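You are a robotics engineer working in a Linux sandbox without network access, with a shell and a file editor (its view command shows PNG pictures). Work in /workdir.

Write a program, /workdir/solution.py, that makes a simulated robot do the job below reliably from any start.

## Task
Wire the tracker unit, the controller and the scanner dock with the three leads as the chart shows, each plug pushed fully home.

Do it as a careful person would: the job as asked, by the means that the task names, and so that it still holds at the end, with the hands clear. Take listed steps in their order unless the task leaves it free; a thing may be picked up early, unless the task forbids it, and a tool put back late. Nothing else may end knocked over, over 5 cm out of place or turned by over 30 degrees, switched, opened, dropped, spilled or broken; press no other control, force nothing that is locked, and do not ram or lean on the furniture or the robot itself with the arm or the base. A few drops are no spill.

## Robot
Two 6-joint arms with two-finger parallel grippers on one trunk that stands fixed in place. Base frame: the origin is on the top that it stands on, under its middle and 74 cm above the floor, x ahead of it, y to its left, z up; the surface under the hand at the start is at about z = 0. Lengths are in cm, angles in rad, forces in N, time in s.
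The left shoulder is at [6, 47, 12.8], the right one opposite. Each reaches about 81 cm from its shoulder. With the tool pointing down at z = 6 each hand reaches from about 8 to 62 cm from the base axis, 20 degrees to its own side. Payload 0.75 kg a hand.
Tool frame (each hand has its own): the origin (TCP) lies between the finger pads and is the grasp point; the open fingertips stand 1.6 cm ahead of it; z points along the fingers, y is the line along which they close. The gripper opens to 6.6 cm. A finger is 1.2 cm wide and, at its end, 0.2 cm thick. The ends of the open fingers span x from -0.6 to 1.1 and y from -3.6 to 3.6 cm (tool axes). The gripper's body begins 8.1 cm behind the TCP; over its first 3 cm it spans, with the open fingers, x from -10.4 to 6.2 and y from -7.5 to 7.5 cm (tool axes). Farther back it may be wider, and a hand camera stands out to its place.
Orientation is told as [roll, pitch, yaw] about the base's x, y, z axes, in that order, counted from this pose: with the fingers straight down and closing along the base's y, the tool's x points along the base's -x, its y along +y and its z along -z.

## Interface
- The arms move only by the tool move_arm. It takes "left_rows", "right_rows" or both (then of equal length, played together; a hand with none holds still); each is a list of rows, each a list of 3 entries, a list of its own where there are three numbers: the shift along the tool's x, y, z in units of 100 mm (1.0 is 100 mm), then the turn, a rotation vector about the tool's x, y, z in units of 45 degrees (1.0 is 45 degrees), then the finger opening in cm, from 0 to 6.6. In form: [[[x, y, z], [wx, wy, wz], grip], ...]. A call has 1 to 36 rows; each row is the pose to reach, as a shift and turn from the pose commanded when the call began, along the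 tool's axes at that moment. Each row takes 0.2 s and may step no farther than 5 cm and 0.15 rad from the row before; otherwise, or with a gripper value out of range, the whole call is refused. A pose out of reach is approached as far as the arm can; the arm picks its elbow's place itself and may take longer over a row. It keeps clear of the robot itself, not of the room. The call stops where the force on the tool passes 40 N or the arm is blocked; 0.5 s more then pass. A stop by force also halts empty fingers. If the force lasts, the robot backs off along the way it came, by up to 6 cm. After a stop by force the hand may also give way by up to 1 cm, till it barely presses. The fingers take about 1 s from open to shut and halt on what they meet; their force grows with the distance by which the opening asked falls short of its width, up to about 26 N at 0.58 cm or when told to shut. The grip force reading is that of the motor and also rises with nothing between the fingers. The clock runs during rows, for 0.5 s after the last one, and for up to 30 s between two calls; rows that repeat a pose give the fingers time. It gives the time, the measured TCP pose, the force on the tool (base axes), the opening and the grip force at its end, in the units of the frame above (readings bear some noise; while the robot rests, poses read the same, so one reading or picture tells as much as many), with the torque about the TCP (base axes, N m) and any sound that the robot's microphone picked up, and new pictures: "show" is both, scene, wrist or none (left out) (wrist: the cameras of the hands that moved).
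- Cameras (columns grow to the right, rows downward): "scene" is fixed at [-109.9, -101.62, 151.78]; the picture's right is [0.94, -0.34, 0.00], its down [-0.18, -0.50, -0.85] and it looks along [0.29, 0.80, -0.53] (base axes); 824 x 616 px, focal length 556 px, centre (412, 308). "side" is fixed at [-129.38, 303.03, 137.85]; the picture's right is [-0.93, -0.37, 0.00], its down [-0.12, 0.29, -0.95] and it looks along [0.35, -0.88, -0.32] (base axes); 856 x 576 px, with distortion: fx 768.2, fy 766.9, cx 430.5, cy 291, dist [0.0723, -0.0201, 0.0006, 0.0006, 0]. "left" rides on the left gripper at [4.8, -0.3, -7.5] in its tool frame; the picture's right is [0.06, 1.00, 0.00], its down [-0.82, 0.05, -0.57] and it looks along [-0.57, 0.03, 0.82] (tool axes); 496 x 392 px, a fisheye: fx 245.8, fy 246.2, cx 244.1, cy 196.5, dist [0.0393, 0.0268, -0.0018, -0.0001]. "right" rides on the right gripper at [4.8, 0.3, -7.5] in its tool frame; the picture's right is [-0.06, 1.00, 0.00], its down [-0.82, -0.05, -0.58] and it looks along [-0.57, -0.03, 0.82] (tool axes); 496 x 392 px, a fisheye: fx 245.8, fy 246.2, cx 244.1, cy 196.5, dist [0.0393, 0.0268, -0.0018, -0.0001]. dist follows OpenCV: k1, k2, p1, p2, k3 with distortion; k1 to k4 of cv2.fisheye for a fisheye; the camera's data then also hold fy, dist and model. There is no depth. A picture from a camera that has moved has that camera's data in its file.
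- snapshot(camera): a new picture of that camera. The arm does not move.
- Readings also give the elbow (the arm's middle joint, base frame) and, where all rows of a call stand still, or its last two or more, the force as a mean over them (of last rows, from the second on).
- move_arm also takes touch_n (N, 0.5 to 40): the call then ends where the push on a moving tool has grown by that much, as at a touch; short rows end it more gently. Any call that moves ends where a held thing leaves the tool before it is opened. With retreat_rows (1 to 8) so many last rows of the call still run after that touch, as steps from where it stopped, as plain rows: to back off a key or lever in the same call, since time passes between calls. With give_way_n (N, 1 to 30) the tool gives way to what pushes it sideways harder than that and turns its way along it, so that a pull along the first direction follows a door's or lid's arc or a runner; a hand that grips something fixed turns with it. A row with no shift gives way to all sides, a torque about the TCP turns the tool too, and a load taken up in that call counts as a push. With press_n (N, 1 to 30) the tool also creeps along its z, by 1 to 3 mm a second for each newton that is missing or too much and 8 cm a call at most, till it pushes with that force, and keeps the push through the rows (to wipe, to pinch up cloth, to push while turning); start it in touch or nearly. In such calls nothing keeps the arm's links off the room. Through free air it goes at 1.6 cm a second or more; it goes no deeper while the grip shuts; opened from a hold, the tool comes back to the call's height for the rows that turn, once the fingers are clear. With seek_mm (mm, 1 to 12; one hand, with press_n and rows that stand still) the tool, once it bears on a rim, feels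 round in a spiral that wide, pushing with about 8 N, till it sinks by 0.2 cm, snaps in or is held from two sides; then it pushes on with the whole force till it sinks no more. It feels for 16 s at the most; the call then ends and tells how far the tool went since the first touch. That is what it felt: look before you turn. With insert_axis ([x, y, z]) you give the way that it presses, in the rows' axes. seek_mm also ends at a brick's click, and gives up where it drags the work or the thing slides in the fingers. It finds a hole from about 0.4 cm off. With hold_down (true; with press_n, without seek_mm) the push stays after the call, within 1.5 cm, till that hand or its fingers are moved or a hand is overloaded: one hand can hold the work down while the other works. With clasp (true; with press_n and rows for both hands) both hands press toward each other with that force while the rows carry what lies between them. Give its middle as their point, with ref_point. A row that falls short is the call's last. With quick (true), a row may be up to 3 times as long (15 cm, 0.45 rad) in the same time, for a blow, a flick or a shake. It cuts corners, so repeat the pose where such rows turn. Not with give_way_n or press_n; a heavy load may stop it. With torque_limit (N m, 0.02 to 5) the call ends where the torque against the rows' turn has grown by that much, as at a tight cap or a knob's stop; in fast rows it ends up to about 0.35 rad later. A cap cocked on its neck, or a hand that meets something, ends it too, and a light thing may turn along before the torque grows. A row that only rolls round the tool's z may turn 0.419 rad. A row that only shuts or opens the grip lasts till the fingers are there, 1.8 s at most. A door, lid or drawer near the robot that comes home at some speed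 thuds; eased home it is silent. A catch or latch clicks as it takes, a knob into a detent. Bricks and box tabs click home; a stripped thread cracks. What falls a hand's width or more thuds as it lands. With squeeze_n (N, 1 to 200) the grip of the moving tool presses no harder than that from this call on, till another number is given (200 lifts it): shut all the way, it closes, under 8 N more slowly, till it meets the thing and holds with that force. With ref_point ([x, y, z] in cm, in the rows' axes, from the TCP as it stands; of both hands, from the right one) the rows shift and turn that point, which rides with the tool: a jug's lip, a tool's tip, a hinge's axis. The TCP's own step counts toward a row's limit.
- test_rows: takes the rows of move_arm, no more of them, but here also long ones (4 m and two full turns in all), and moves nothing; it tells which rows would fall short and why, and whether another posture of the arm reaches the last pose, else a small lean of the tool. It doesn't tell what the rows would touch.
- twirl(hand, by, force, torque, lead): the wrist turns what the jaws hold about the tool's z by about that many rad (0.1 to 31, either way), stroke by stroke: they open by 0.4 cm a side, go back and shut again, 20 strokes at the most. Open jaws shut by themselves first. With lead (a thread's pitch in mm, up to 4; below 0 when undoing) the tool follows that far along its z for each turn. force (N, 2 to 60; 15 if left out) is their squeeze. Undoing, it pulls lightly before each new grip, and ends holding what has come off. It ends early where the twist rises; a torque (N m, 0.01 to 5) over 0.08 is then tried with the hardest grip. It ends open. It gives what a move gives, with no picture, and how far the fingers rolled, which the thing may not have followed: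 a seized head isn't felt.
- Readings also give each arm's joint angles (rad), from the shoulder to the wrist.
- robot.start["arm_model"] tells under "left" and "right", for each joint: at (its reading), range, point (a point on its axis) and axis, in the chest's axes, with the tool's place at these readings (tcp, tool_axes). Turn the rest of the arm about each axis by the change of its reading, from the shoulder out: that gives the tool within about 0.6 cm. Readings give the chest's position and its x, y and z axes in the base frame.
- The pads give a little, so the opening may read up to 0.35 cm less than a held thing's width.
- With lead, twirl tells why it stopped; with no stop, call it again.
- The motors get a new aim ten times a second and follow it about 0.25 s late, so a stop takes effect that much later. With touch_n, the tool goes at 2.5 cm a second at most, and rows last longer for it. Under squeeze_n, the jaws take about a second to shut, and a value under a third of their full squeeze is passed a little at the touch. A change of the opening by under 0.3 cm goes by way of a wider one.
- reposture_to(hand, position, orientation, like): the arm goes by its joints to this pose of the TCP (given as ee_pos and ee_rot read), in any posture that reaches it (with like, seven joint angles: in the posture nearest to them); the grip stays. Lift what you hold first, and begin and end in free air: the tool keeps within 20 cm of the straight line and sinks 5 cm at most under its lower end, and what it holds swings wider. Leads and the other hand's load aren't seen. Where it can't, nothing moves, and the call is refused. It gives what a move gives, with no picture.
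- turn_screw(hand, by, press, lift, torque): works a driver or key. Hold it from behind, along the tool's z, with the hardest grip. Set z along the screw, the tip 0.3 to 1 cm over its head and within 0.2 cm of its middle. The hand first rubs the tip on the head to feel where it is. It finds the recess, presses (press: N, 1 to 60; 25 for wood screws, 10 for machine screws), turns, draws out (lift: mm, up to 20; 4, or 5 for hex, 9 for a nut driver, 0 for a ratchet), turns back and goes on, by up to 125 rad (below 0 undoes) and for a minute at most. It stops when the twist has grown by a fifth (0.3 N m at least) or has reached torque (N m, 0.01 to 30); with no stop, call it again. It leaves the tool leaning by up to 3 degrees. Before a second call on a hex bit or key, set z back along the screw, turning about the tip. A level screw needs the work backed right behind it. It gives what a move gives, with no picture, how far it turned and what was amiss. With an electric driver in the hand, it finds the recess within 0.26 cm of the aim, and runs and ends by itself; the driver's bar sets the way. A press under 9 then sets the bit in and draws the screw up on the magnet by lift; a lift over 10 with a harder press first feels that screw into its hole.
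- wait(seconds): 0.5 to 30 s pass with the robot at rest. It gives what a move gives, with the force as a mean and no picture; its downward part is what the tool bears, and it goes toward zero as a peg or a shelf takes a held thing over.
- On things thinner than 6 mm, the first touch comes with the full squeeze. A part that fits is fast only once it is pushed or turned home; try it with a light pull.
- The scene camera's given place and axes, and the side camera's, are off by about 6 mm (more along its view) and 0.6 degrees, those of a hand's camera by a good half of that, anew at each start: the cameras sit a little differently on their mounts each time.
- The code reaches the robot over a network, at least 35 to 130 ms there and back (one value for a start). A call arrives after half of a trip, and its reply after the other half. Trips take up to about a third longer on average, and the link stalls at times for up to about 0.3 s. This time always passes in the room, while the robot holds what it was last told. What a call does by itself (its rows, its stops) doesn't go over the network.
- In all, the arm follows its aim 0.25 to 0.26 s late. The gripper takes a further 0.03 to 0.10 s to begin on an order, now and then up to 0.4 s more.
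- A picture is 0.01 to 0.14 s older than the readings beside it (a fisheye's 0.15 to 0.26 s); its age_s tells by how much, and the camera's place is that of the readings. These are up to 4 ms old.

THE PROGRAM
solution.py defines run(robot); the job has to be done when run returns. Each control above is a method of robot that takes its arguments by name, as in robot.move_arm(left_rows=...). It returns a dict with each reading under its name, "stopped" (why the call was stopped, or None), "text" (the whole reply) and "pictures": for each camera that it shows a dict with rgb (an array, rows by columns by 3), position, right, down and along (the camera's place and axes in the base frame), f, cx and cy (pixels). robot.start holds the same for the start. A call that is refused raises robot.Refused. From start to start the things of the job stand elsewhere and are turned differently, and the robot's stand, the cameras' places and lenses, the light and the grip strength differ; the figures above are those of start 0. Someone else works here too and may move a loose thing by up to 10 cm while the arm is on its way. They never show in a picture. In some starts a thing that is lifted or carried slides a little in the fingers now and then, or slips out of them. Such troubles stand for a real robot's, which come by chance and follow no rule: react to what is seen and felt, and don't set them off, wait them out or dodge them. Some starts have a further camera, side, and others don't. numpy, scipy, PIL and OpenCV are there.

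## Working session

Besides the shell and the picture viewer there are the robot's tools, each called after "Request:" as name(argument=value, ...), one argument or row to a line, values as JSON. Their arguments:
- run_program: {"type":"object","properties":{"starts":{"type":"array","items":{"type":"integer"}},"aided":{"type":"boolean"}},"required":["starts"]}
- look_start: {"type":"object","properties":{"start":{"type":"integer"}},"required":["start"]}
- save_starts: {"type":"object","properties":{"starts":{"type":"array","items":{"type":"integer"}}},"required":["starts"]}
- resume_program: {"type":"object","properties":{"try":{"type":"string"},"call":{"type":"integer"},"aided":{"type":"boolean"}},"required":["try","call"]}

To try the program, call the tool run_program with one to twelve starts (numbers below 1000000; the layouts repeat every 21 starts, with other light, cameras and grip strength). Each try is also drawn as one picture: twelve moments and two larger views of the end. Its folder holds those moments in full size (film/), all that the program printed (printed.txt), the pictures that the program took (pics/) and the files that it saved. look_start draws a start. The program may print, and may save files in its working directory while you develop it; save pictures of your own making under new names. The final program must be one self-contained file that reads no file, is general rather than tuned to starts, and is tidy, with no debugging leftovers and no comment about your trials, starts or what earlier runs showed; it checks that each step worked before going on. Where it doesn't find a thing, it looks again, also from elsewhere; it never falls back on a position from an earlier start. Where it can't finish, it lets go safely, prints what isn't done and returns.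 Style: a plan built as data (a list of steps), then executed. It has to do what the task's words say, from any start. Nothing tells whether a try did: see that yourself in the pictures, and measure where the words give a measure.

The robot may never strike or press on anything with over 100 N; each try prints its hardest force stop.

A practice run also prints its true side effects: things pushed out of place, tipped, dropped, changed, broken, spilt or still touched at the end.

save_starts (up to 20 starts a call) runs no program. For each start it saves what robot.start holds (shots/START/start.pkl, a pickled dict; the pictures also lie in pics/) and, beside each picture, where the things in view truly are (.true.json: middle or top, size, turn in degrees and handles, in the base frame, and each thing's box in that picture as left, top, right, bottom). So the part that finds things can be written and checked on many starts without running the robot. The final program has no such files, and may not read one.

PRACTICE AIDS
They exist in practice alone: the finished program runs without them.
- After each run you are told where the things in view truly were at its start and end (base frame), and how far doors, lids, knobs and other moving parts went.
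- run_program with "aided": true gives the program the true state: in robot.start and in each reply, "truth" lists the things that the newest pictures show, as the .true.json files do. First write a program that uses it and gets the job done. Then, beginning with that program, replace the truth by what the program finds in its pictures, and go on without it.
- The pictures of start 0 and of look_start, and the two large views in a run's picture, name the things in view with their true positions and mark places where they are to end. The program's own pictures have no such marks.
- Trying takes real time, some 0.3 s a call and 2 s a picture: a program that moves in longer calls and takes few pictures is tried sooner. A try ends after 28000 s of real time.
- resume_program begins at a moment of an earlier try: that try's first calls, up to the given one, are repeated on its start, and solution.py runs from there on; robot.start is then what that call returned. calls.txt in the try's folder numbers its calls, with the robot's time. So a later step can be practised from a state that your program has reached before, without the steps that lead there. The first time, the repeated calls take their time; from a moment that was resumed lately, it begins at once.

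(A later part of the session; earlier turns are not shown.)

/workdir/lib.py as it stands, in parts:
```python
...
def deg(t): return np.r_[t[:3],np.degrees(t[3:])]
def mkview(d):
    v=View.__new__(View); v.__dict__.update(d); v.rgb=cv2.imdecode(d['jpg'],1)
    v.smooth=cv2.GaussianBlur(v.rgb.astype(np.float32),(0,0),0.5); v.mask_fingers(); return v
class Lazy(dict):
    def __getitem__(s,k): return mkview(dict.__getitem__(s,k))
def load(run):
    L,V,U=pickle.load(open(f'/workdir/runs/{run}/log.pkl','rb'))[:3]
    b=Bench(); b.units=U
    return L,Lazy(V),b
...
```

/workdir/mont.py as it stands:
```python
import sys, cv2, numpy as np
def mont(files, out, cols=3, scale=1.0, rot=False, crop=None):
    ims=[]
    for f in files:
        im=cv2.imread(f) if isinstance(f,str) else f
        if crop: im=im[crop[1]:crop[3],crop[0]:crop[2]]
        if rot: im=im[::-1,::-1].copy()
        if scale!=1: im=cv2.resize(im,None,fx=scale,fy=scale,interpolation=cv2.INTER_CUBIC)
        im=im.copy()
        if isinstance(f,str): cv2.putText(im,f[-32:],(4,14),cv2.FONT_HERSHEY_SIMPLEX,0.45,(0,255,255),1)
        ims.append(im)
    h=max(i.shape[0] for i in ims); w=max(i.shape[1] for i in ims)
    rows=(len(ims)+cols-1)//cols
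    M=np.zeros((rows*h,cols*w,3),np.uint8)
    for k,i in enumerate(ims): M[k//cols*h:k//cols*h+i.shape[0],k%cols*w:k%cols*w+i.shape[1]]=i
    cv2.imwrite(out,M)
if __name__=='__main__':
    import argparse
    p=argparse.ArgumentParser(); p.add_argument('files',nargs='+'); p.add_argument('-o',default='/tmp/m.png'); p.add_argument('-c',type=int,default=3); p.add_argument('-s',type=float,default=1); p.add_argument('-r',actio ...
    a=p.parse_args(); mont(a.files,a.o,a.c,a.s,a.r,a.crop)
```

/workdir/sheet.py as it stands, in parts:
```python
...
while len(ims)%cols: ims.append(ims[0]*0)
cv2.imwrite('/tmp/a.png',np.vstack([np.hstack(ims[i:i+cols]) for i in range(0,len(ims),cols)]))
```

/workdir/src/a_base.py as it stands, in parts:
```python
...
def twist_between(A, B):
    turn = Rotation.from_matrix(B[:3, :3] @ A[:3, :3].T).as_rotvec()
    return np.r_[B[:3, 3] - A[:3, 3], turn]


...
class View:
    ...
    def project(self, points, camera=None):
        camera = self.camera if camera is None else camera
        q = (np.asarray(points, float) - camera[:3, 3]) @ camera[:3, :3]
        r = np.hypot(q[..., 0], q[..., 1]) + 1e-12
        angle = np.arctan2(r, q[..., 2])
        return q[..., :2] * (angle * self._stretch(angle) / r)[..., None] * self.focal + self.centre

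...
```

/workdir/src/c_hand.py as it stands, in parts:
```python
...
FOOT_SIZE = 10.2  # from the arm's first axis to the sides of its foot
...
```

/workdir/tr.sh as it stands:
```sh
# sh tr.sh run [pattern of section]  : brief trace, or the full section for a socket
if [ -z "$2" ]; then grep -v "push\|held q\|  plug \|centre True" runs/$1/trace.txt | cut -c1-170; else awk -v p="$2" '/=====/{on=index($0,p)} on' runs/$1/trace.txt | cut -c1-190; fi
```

```bash
cd /workdir; cat > /tmp/cal3.py <<'E'
import sys; sys.path.insert(0,'/workdir')
from lib import *
import lib
D=pickle.load(open('/tmp/cal.pkl','rb'))
rots=[]
for run,h,ds in D:
    t=deg(twist_between(ds[3]['mount'],ds[0]['mount'])); rots.append(t[3:])
rots=np.array(rots); print(rots.std(0), np.sort(np.linalg.norm(rots,axis=1))[-8:])
g={}
exec(open('old/src_028/a_base.py').read(),g)
_rf=g['robust_fit']
def rf(res,x,*a,**k):
    x=_rf(res,x,*a,**k); r=res(x); print(len(r),np.sum(np.abs(r)<2),np.sqrt(np.mean(np.minimum(r*r,9)))); return x
g['robust_fit']=rf
ds=[e[2] for e in D if e[0]=='028_start60' and e[1]=='left'][0]
vs=[mkview(d) for d in ds]
for v in vs: v.mount=vs[3].mount
g['calibrate_mount'](vs)
E
python3 /tmp/cal3.py; sh tr.sh 028_start69 | tail -30; cat src/b_plug.py
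```

```text
[0.193 0.197 0.289] [0.651 0.656 0.685 0.687 0.702 0.767 0.785 1.465]
58 54 0.8740867529534659
58 53 1.0161285909039728
58 53 1.0694421724253211
58 53 1.0823411847991826
 350    SOUND snap
 357   short 0.06 q 1.00 loc 45 [-0.1   0.01  0.06  0.27  0.58 -0.43]
 358 ===== connect TRIGGER () {} t=501
 363  grasp (0.8,) right [ 22.16 -25.2    1.89   0.   -14.64  -3.56] along -1.7 open 4.0 room 7.1 None
 374   pinch 1.47 [ 22.11 -25.13   2.07   0.49 -19.17  -5.21] [ 0.8   3.63 -0.55]
 404    SOUND snap
 411   short 0.05 q 0.97 loc 70 [-0.09 -0.01  0.06  0.66  0.05  0.14]
 412 ===== connect POWER () {} t=581
 416  grasp (0.8,) right [ 14.12 -26.63   1.77  -0.31 -16.5  -36.71] along -1.4 open 4.9 room 3.7 None
 428   pinch 1.43 [ 14.35 -26.76   1.87  -0.45 -16.49 -36.79] [-1.   -2.93  0.3 ]
 448    SOUND snap
 455   short 0.08 q 1.00 loc 52 [-0.12  0.01  0.06  0.69 -1.28  0.02]
 456 ===== clear DATA
 459   from foot 11.72 loc 33
 459 ===== clear SYNC
 461   from foot 1.47 loc 42
 461 ===== clear TRIGGER
 464   from foot 14.02 loc 35
 464 ===== check SENSOR
 466   short 0.04 q 1.00 loc 176 [-0.08  0.03  0.06 -0.52  1.12 -0.2 ]
 467 ===== check CAMERA
 470   short 0.02 q 1.00 loc 163 [ 0.04  0.03 -0.08 -0.86  0.61 -0.07]
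 471 ===== check DATA
 473   short 0.07 q 1.00 loc 117 [-0.    0.03 -0.1  -0.44  0.15  0.03]
 474 ===== check SYNC
 476   short 0.12 q 1.00 loc 61 [-0.16 -0.01  0.05  0.51 -0.35  0.21]
 477 ===== check TRIGGER
 480   short 0.04 q 1.00 loc 59 [-0.07  0.    0.04 -0.47  0.26 -0.18]
 481 ===== check POWER
 483   short 0.09 q 0.84 loc 89 [-0.16  0.    0.11 -0.29 -0.09  0.17]
# ------------------------------------------------------------------------------------- plugs

FULL_CIRCLE = np.arange(32) * np.pi / 16


def rings(*profile):
    """Points on a body of revolution about x, from (x, radius) pairs."""
    return np.array([(x, r * np.cos(a), r * np.sin(a)) for x, r in profile for a in FULL_CIRCLE])


def chamfered(*profile):
    """Corners of a bar along x, from (x, half width, half height, chamfer) sections."""
    return np.array([(x, sy * (w - c * k), sz * (h - c * (1 - k))) for x, w, h, c in profile
                     for sy in (1, -1) for sz in (1, -1) for k in (0, 1)])


# A plug's origin is the middle of the front of its body, which lies on the socket when home.
ROUND_BODY = rings((0, 0.756), (-0.6, 0.803), (-2.24, 0.81), (-2.8, 0.76), (-3.095, 0.57))
SQUARE_BODY = chamfered((0, 0.87, 0.785, 0.23), (-0.025, 0.895, 0.81, 0.23),
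                        (-2.8, 0.895, 0.81, 0.23), (-3.005, 0.685, 0.6, 0.23))
ROUND_BOOT = rings((-3.095, 0.417), (-4.17, 0.29))
SQUARE_BOOT = rings((-3.005, 0.432), (-4.2, 0.292))
CABLE_END = rings((-4.25, 0.3), (-5.5, 0.3))
Lead = namedtuple("Lead", "kind tints body boot pin length rise")
LEADS = {  # tints: the mixes of red, green and blue in which the lead stands out
    "blue": Lead("usb", np.float32([(-0.7, -0.3, 1)]), SQUARE_BODY, SQUARE_BOOT,
                 chamfered((0, 0.6, 0.39, 0), (1.2, 0.6, 0.39, 0)), 1.2, 0.0),
    "green": Lead("barrel", np.float32([(-0.7, 1, -0.3)]), ROUND_BODY, ROUND_BOOT,
                  rings((0, 0.28), (0.95, 0.28)), 0.95, 0.08),
    "yellow": Lead("jack", np.float32([(0, 1, -1), (1, 0, -1)]), ROUND_BODY, ROUND_BOOT,
                   rings((0, 0.32), (3.0, 0.32)), 3.0, 0.08),
}
COLOUR_FOR = {name: colour for *_, sockets in UNITS.values() for name, kind in sockets
              for colour, lead in LEADS.items() if lead.kind == kind}
MIDDLE = pose((-1.5, 0, 0))
PLUG_RADIUS = 0.8


def covered(view, T, *parts, margin=2):
    """The pixels that these convex parts of a plug cover."""
    mask = np.zeros(view.hidden.shape, np.uint8)
    for part in parts:
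        hull = cv2.convexHull(np.round(view.project(place(T, part))).astype(np.int32))
        cv2.fillConvexPoly(mask, hull, 1)
    return cv2.dilate(mask, np.ones((2 * margin + 1,) * 2, np.uint8)) > 0


def silhouette(view, T, body, count=80):
    """Points along the outline of a convex part, with their pixels and outward normals."""
    pixels = view.project(place(T, body))
    corners = cv2.convexHull(pixels.astype(np.float32), returnPoints=False)[:, 0]
    following = np.roll(corners, -1)
    sides = pixels[following] - pixels[corners]
    run = np.r_[0, np.cumsum(np.linalg.norm(sides, axis=1))]
    where = np.interp(np.linspace(0, run[-1], count, endpoint=False), run, np.arange(len(run)))
    k, share = where.astype(int), (where % 1)[:, None]
    points = body[corners[k]] * (1 - share) + body[following[k]] * share
    spots = pixels[corners[k]] + sides[k] * share
    normals = unit_vectors(sides[k, ::-1] * [1, -1])
    normals *= np.sign(np.sum(normals * (spots - pixels.mean(0)), 1))[:, None]
    return points, spots, normals


def likeness(rgb, colour):
    """From 0 to 1, how much each pixel has the lead's colour, whatever the light."""
    amount = np.min(rgb @ LEADS[colour].tints.T, -1)
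    return np.clip(np.minimum(amount / (rgb.max(-1) + 8) / 0.45, amount / 40) * 2 - 1, 0, 1)


@lru_cache(4)
def other_leads(view, colour):
    """The pixels on and beside leads of other colours, which may lie across a plug."""
    amount = np.max([likeness(view.smooth, other) for other in LEADS if other != colour], 0)
    return cv2.dilate(np.uint8(amount > 0.8), np.ones((7, 7), np.uint8)) > 0


def fit_plug(view, colour, guess, spread, pinched=False):
    """Fits a plug to its outline. spread tells how sure the guess is, along and about the plug's
    own axes. Returns the pose and the share of the outline that agrees with it."""
    lead = LEADS[colour]
    hidden = other_leads(view, colour) | (False if pinched else view.hidden)
    coarse, fine = 100 * likeness(view.smooth, colour), view.smooth @ lead.tints[0]
    darkness, x = -view.smooth.max(2), np.zeros(6)

    def moved(v):
        return guess @ MIDDLE @ nudged(np.eye(4), v) @ inverse(MIDDLE)

    def edges(part, count, image, behind, reach):
        points, pixels, normals = silhouette(view, moved(x), part, count)
        seen = view.shows(pixels, hidden | behind)
        found, strength = trace_edges(image, pixels, normals, reach)
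        weight = np.clip(strength / (np.percentile(strength, 70) + 1), 0, 1) * (strength > 3)
        if pinched and reach < 3:  # the fingers shade the middle of the body
            weight *= np.where(np.abs(points[:, 0] + 1.4) < 0.9, 0.25, 1)
        return [column[seen] for column in (points, found, normals, weight)]

    def offsets(v):
        return np.sum((view.project(place(moved(v), points)) - found) * normals, 1)

    for reach in (16, 12, 8, 5, 3, 2, 1.5, 1.5):
        behind = covered(view, moved(x), lead.boot)
        parts = [edges(lead.body, 80, coarse if reach > 2 else fine, behind, reach)]
        if reach < 4:
            from_behind = place(inverse(moved(x)), view.camera[:3, 3])[0] < -3.3
            in_the_way = [CABLE_END] if from_behind else [CABLE_END, lead.body]
            behind = covered(view, moved(x), *in_the_way, margin=0)
            parts.append(edges(lead.boot, 36, darkness, behind, reach))
        points, found, normals, weight = (np.concatenate(column) for column in zip(*parts))
        if np.count_nonzero(weight) < 20:
            return guess, 0.0
        x = robust_fit(lambda v: offsets(v) * weight / 0.4, x,
                       lambda v: v / spread * max(1, reach / 2), reach)
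    return moved(x), np.sum((np.abs(offsets(x)) < 1.0) & (weight > 0.05)) / max(len(points), 70)


CELL = 0.25
TABLE = np.stack(np.meshgrid(np.arange(-10, 42, CELL), np.arange(-62, 62, CELL), [PLUG_RADIUS],
                             indexing="ij"), -1)[:, :, 0]
ON_TABLE = np.array([0.5, 0.5, 0.15, 0.02, 0.05, 0.1])


def from_above(view, hidden):
    """The pixel of each cell of the table, and whether the picture shows it steeply enough."""
    pixels = view.project(TABLE)
    steep = np.linalg.norm(TABLE - view.camera[:3, 3], axis=-1) < 2.1 * view.camera[2, 3]
    return pixels, view.shows(pixels, hidden) & steep


def on_table(image, points):
    """The values of a map of the table at these places."""
    return sample(image, (points[..., 1::-1] - TABLE[0, 0, 1::-1]) / CELL)


def cable_pieces(image):
    """Poses, about a centimetre apart, along the thin lines in a map of the table."""
    cells, pieces = TABLE[image > 0.5][:, :2], []
    for cell in cells:
        near = cells[np.linalg.norm(cells - cell, axis=1) < 1.6]
        middle = near.mean(0)
        if len(near) > 12 and all(np.linalg.norm(middle - T[:2, 3]) > 1 for T in pieces):
            _, (length, width), (way, _) = np.linalg.svd(near - middle, full_matrices=False)
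            if width < 0.33 * length:
                pieces.append(flat_pose(*middle, np.arctan2(way[1], way[0]), PLUG_RADIUS))
    return pieces


def find_plugs(view, colour, hidden):
    """The plugs of a colour that lie on the table, as (pose, agreeing share of the outline)."""
    amount, light = likeness(view.smooth, colour) * ~hidden, view.smooth.max(2)
    pixels, shown = from_above(view, hidden)
    blobs = cv2.GaussianBlur(sample(amount, pixels) * shown, (0, 0), 0.7 / CELL)
    peaks = (blobs > 0.42) & (blobs == cv2.dilate(blobs, np.ones((19, 19), np.uint8)))
    body = grid(np.linspace(-2.7, -0.3, 5), (-0.45, 0, 0.45), [0])
    around = np.r_[grid((-2.7, -1.5, -0.3), (-1.4, 1.4), [0]), grid((0.6, 1.2), [0], [0])]
    boot, cable = [(-3.55, 0, 0), (-3.9, 0, 0)], [(-4.7, 0, 0), (-5.1, 0, -0.1)]
    plugs = []
    for spot in TABLE[peaks]:
        guesses = [flat_pose(spot[0] + dx, spot[1] + dy, yaw, PLUG_RADIUS) @ inverse(MIDDLE)
                   for dx, dy, yaw in grid((-0.5, 0, 0.5), (-0.5, 0, 0.5), FULL_CIRCLE)]

        def seen(image, points, poses):
            return sample(image, view.project([place(T, points) for T in poses])).mean(1)

        def score(poses):
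            dark = 1 - seen(light, boot, poses) / (seen(light, around, poses) + 1)
            return (2 * seen(amount, body, poses) - seen(amount, around, poses)
                    + 0.7 * dark + 0.5 * seen(amount, cable, poses))

        first = guesses[np.argmax(score(guesses))]
        turned = first @ MIDDLE @ flat_pose(0, 0, np.pi) @ inverse(MIDDLE)
        fits = [fit_plug(view, colour, guess, ON_TABLE) for guess in (first, turned)]
        best = max(fits, key=lambda fit: fit[1] + score([fit[0]])[0])
        if best[1] > 0.5 and score([best[0]])[0] > 1.2:
            plugs.append(best)
    return plugs
```

```bash
cd /workdir; cat > /tmp/footdata.py <<'E'
import sys,glob,re; sys.path.insert(0,'/workdir')
from lib import *
D=[]
for f in sorted(glob.glob('runs/02[3-8]_*/log.pkl')):
    run=f.split('/')[1]
    try: T=open(f'runs/{run}/trace.txt').read().split('\n')
    except: continue
    items=[];name=None
    for l in T:
        m=re.match(r'\s*(\d+) ===== clear (\w+)',l)
        if m: name=m[2]
        m=re.match(r'\s*(\d+)\s+from foot (\S+) loc (\d+)',l)
        if m: items.append((int(m[1]),name,float(m[2]),int(m[3])))
    if not items: continue
    L,V,b=load(run)
    for k,name,ff,loc in items:
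        if k in V: D.append((run,k,name,ff,loc,dict.__getitem__(V,k),b.units))
pickle.dump(D,open('/tmp/foot.pkl','wb')); print(len(D))
for d in sorted(D,key=lambda d:d[3])[:70]: print(d[:5],d[5]['hand'])
E
python3 /tmp/footdata.py; python3 - <<'E'
import pickle
s=pickle.load(open('/workdir/shots/0/start.pkl','rb'))
print(s['arm_model']['left']['point'][0], s['arm_model']['right']['point'][0], s['chest position'])
E
```

```text
200
('024_start26', 395, 'SYNC', -2.07, 32) left
('024_start26', 413, 'SYNC', -2.07, 50) left
('028_start83', 372, 'SYNC', -1.38, 51) left
('025_start62', 357, 'SYNC', -1.35, 46) left
('028_start89', 379, 'SYNC', -0.84, 26) left
('024_start26', 438, 'SYNC', -0.83, 40) left
('028_start60', 2322, 'TRIGGER', -0.81, 52) right
('028_start60', 2341, 'TRIGGER', -0.81, 52) right
('023_start20', 207, 'SYNC', -0.71, 78) left
('027_start68', 413, 'SYNC', -0.67, 43) left
('027_start68', 439, 'SYNC', -0.49, 55) left
('028_start89', 504, 'SYNC', -0.31, 43) left
('027_start68', 464, 'SYNC', -0.14, 49) left
('025_start37', 371, 'SYNC', -0.13, 35) left
('028_start89', 477, 'SYNC', -0.13, 50) left
('025_start47', 391, 'SYNC', -0.12, 38) left
('027_start68', 513, 'SYNC', 0.04, 48) left
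('028_start89', 405, 'SYNC', 0.05, 51) left
('024_start41', 431, 'SYNC', 0.22, 51) left
('024_start41', 436, 'SYNC', 0.22, 48) left
('024_start41', 441, 'SYNC', 0.22, 52) left
('024_start41', 446, 'SYNC', 0.22, 50) left
('024_start41', 451, 'SYNC', 0.22, 49) left
('025_start48', 483, 'SYNC', 0.22, 38) left
('027_start68', 486, 'SYNC', 0.22, 52) left
('028_start89', 429, 'SYNC', 0.22, 45) left
('028_start90', 501, 'SYNC', 0.23, 41) left
('024_start27', 495, 'SYNC', 0.25, 37) left
('027_start68', 540, 'SYNC', 0.39, 44) left
('028_start89', 455, 'SYNC', 0.4, 49) left
('027_start42', 455, 'SYNC', 0.43, 38) left
('028_start89', 532, 'SYNC', 0.75, 44) left
('025_start47', 417, 'SYNC', 0.76, 51) left
('024_start27', 522, 'SYNC', 0.78, 48) left
('024_start21', 496, 'SYNC', 0.94, 38) left
('024_start26', 462, 'SYNC', 0.94, 44) left
('024_start27', 548, 'SYNC', 0.96, 50) left
('028_start60', 2381, 'TRIGGER', 0.96, 56) right
('024_start28', 425, 'TRIGGER', 1.27, 54) right
('028_start55', 478, 'TRIGGER', 1.28, 52) right
('028_start83', 401, 'SYNC', 1.28, 50) left
('027_start57', 548, 'SYNC', 1.29, 35) left
('027_start51', 504, 'SYNC', 1.3, 52) left
('027_start68', 571, 'SYNC', 1.45, 47) left
('025_start37', 395, 'SYNC', 1.46, 52) left
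('028_start58', 465, 'SYNC', 1.46, 32) left
('024_start22', 435, 'SYNC', 1.47, 49) left
('025_start34', 431, 'TRIGGER', 1.47, 53) right
('025_start36', 589, 'SYNC', 1.47, 33) left
('025_start47', 454, 'SYNC', 1.47, 41) left
('025_start62', 388, 'SYNC', 1.47, 44) left
('027_start44', 431, 'TRIGGER', 1.47, 35) right
('028_start69', 461, 'SYNC', 1.47, 42) left
('023_start13', 187, 'TRIGGER', 1.62, 67) right
('024_start24', 508, 'SYNC', 1.62, 48) left
('028_start56', 472, 'SYNC', 1.63, 42) left
('023_start20', 228, 'SYNC', 1.64, 81) left
('024_start38', 556, 'TRIGGER', 1.64, 57) right
('027_start69', 1026, 'SYNC', 1.64, 51) left
('025_start39', 421, 'TRIGGER', 1.79, 50) right
('027_start43', 495, 'SYNC', 1.81, 52) left
('028_start54', 476, 'SYNC', 1.81, 27) left
('027_start45', 490, 'SYNC', 1.83, 44) left
('028_start61', 433, 'TRIGGER', 1.97, 49) right
('024_start30', 493, 'SYNC', 1.99, 48) left
('024_start23', 483, 'TRIGGER', 2.0, 30) right
('025_start33', 503, 'SYNC', 2.0, 36) left
('025_start40', 425, 'TRIGGER', 2.0, 48) right
('028_start90', 529, 'SYNC', 2.17, 45) left
('025_start48', 511, 'SYNC', 2.29, 42) left
[6.0, 47.0, -4.8] [6.0, -47.0, -4.8] [0.01, 0.02, 12.82]
```

```bash
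cd /workdir; cat > /tmp/footv.py <<'E'
import sys; sys.path.insert(0,'/workdir')
from lib import *
D=pickle.load(open('/tmp/foot.pkl','rb'))
want=[tuple(a.split(':')) for a in sys.argv[1:]]
ims=[]
for run,k in want:
    d=[d for d in D if d[0]==run and d[1]==int(k)][0]
    v=mkview(d[5]); s=1 if d[5]['hand']=='left' else -1
    xs=np.arange(28,2,-0.06); ys=s*np.arange(52,26,-0.06) if s>0 else np.arange(-26,-52,-0.06)
    P=np.stack(np.meshgrid(xs,ys,[0.0],indexing='ij'),-1)[:,:,0]
    px=v.project(P).astype(np.float32)
    im=cv2.remap(v.rgb[...,::-1].copy(),px[...,0],px[...,1],cv2.INTER_LINEAR)
    x,y=np.abs(P[...,:2]-(6,47*s)).transpose(2,0,1); f=np.max([x,y,(x+y)/2**.5],0)-FOOT_SIZE
    im[np.abs(f)<0.03]=(0,0,255)
    cv2.putText(im,f'{run[:3]}_{run[9:]} {k} {d[3]}',(3,14),0,0.5,(255,0,0),1); ims.append(im)
while len(ims)%4: ims.append(ims[0]*0)
cv2.imwrite('/tmp/a.png',np.vstack([np.hstack(ims[i:i+4]) for i in range(0,len(ims),4)]))
E
python3 /tmp/footv.py 028_start69:461 024_start21:496 024_start26:462 024_start27:548 028_start60:2381 024_start28:425 028_start55:478 028_start83:401 027_start57:548 027_start51:504 027_start68:571 025_start37:395
```

```text
(no output)
```

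View /tmp/a.png

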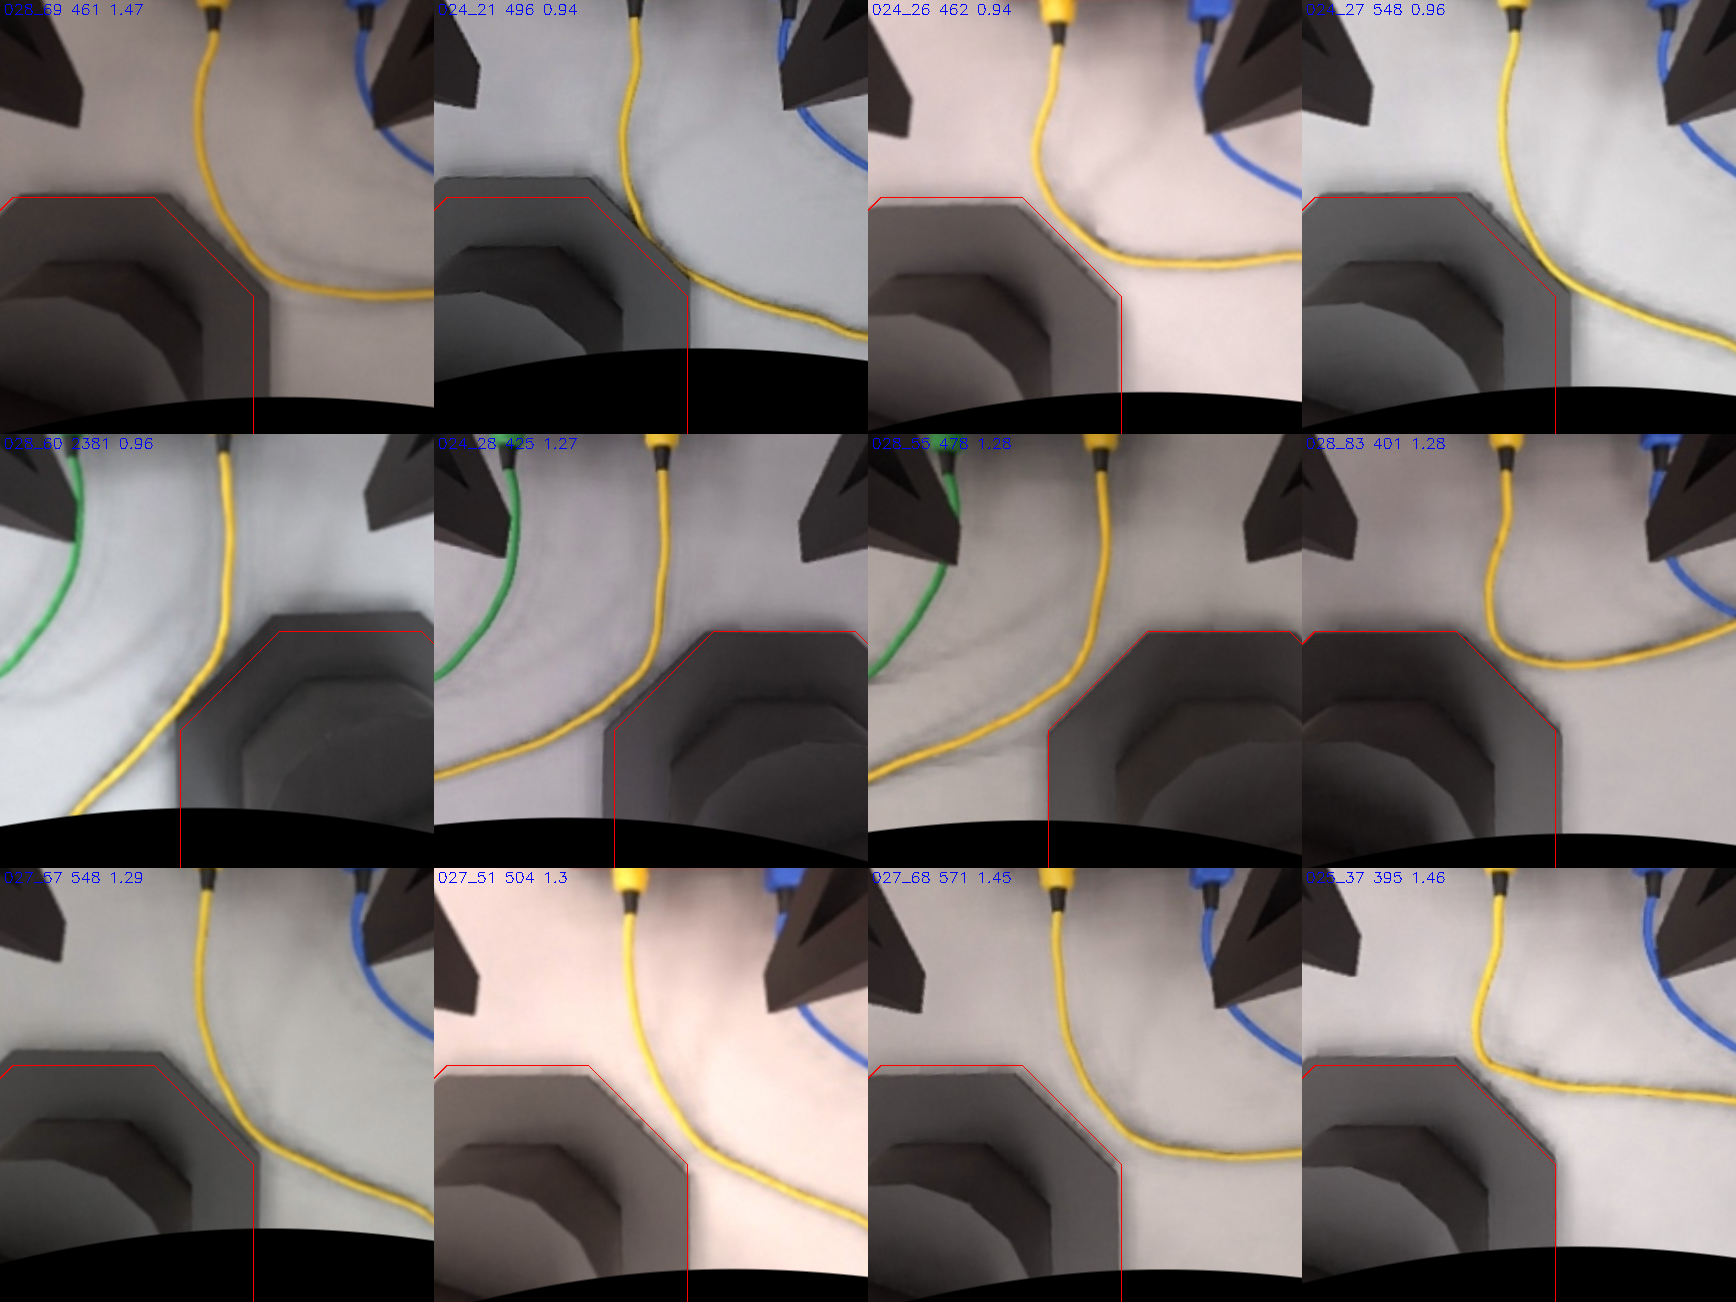

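```bash
cd /workdir; ls runs/028_start69 runs/028_start69/film; cat runs/028_start69/printed.txt | tail; python3 /tmp/footv.py 028_start69:461 028_start69:459 028_start69:464 024_start27:522;  cat > /tmp/x.py <<'E'
import sys; sys.path.insert(0,'/workdir')
from lib import *
L,V,b=load('028_start69')
a=[cv2.resize(V[k].rgb[...,::-1],None,fx=2,fy=2,interpolation=cv2.INTER_CUBIC) for k in (461,464)]
L,V,b=load('024_start21')
a+=[cv2.resize(V[496].rgb[...,::-1],None,fx=2,fy=2,interpolation=cv2.INTER_CUBIC)]
L,V,b=load('024_start27')
a+=[cv2.resize(V[548].rgb[...,::-1],None,fx=2,fy=2,interpolation=cv2.INTER_CUBIC)]
cv2.imwrite('/tmp/b.png',np.vstack([np.hstack(a[:2]),np.hstack(a[2:])]))
E
python3 /tmp/x.py
```

```text
runs/028_start69:
calls.txt
film
film.png
log.pkl
pics
printed.txt
solution.py
trace.txt

runs/028_start69/film:
00_0s.png
01_25s.png
02_55s.png
03_95s.png
04_128s.png
05_162s.png
06_206s.png
07_262s.png
08_329s.png
09_461s.png
10_569s.png
11_698s.png
all three leads are connected
```

View /tmp/b.png

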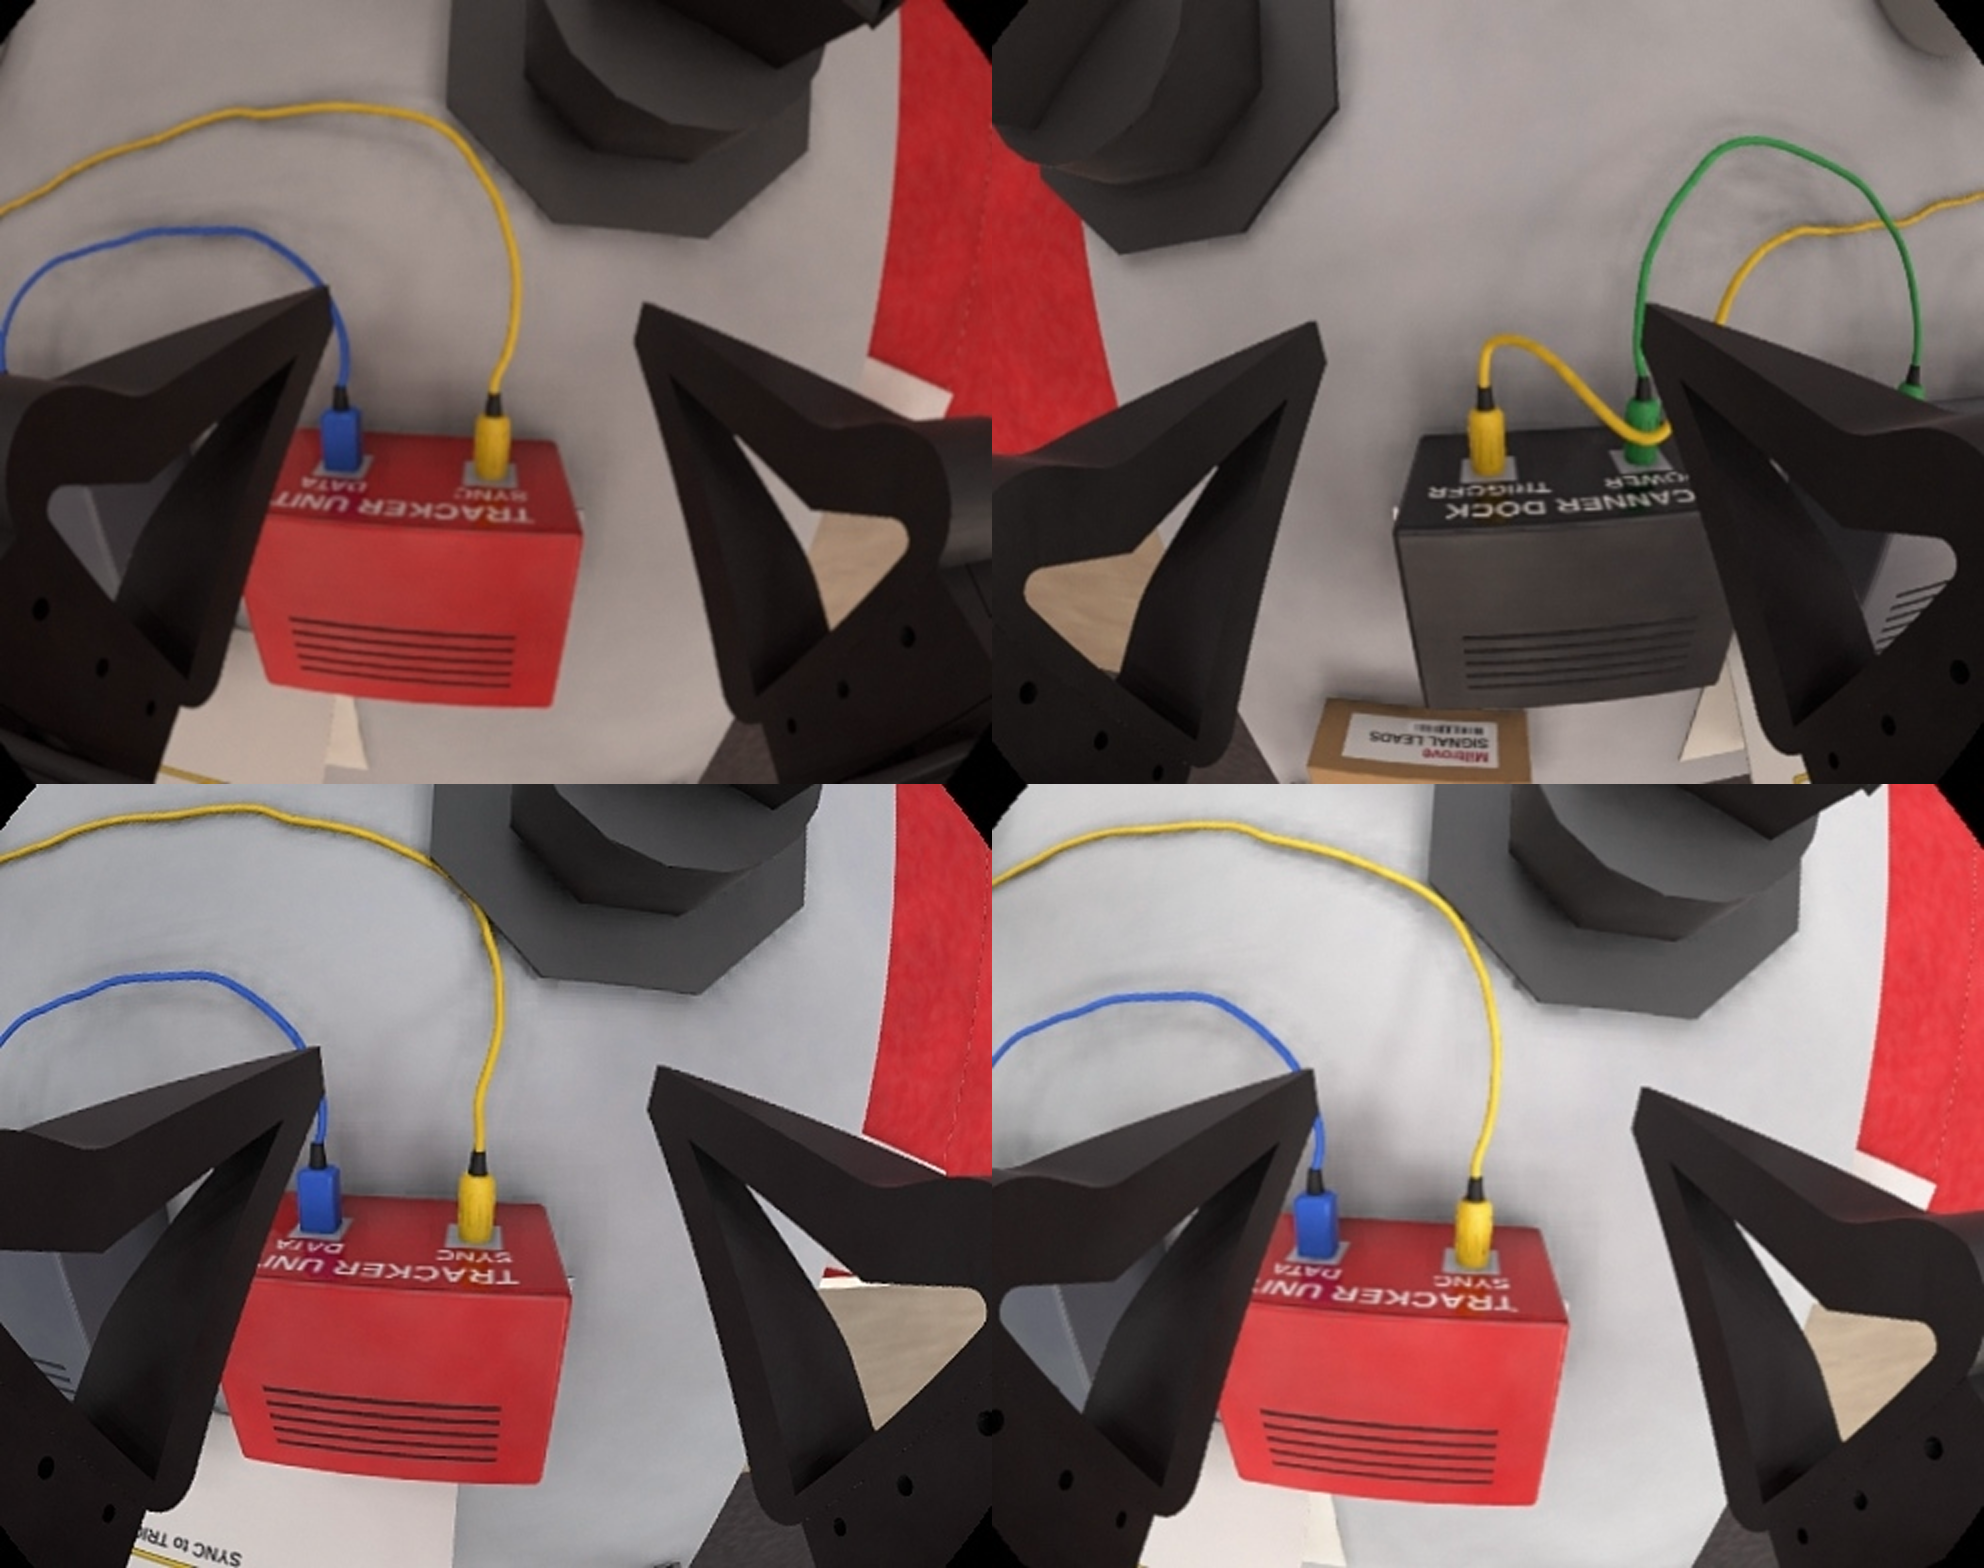

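```bash
cd /workdir; sh tr.sh 028_start89 | sed -n '/clear SYNC/,/check/p'; python3 /tmp/footv.py 028_start89:379 028_start89:405 028_start89:429 028_start89:455 028_start89:477 028_start89:504 028_start89:532 027_start68:413 027_start68:439 027_start68:464 027_start68:486 027_start68:513; cat > /tmp/x.py <<'E'
import sys; sys.path.insert(0,'/workdir')
from lib import *
D=pickle.load(open('/tmp/foot.pkl','rb'))
a=[mkview(d[5]).rgb[...,::-1] for d in D if d[0]=='028_start89' and d[2]=='SYNC']
while len(a)%4: a.append(a[0]*0)
cv2.imwrite('/tmp/b.png',np.vstack([np.hstack(a[i:i+4]) for i in range(0,len(a),4)]))
E
python3 /tmp/x.py
```

```text
 377 ===== clear SYNC
 379   from foot -0.84 loc 26
 382  PULL contact [11.96 38.84  0.8 ]
 382  TOW () left [  8.18  32.19   1.97   0.   -17.19  72.68] along 0.0 open 4.0 room 1.5 [   8.58   26.66 -107.32]
 393   pinch 0.33 [  7.57  32.39   1.91  -0.01 -16.96  72.79] [-0.78 -2.09 -0.52]
 403   laid [  7.65  26.28  13.98   1.08 -15.68  72.12] [-0.05  0.33 -2.28]
 405   from foot 0.05 loc 51
 408  PULL contact [11.46 37.52  0.8 ]
 408  TOW () left [  8.28  32.35   1.92   0.   -31.51  66.38] along 0.0 open 4.0 room 1.9 [ 9.13 27.74 66.38]
 418   pinch 0.34 [  8.1   32.44   1.8    0.   -31.76  66.49] [0.12 1.55 1.13]
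 427   laid [  8.27  27.16  14.06  -0.01 -29.74  66.79] [ 0.17  0.2  -2.61]
 429   from foot 0.22 loc 45
 432  PULL contact [11.33 37.2   0.8 ]
 432  TOW () left [ 7.83 30.47  1.95  0.   -5.73 78.43] along 0.0 open 4.0 room 2.0 [ 8.47 25.17 78.43]
 443   pinch 0.33 [ 7.79 30.37  1.71  0.08 -5.53 78.49] [ 0.17 -1.38 -0.46]
 453   laid [ 7.15 24.68 14.27  1.03 -3.26 77.87] [ 0.65  0.59 -2.41]
 455   from foot 0.40 loc 49
 458  PULL contact [11.08 36.76  0.8 ]
 458  TOW () left [   6.23   26.15    1.97   -0.    -17.19 -109.04] along 0.0 open 4.0 room 1.5 [   6.74   20.9  -109.04]
 467   pinch 0.28 [   6.51   26.17    1.87   -0.22  -17.3  -108.57] [-0.42  1.5   2.1 ]
 475   laid [   6.2    20.88   14.37    0.13  -18.32 -110.82] [ 0.32  0.5  -2.84]
 477   from foot -0.13 loc 50
 480  PULL contact [10.99 37.23  0.8 ]
 480  TOW () left [  6.21  25.58   1.97   0.   -17.19 -83.74] along 0.0 open 4.0 room 1.8 [ 6.56 19.89 96.26]
 493   pinch 0.33 [  6.33  25.79   1.37   0.76 -16.4  -83.94] [ 0.56  1.39 -0.38]
 502   laid [  5.01  19.31  14.57  -2.39 -19.5  -84.  ] [-0.16  0.09 -2.35]
 504   from foot -0.31 loc 43
 507  PULL contact [11.04 37.4   0.8 ]
 507  TOW () left [  6.86  24.88   1.97   0.   -17.19 -66.57] along 0.0 open 4.0 room 2.8 [  7.16  18.76 -66.57]
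 520   pinch 0.32 [  7.2   24.99   1.36   0.4  -17.26 -66.17] [-0.05 -0.22 -0.48]
 530   laid [  6.68  18.58  14.48  -1.44 -17.92 -66.4 ] [ 0.09  0.32 -2.83]
 532   from foot 0.75 loc 44
 532 ===== clear TRIGGER
 535   from foot 9.96 loc 50
 535 ===== check SENSOR
```

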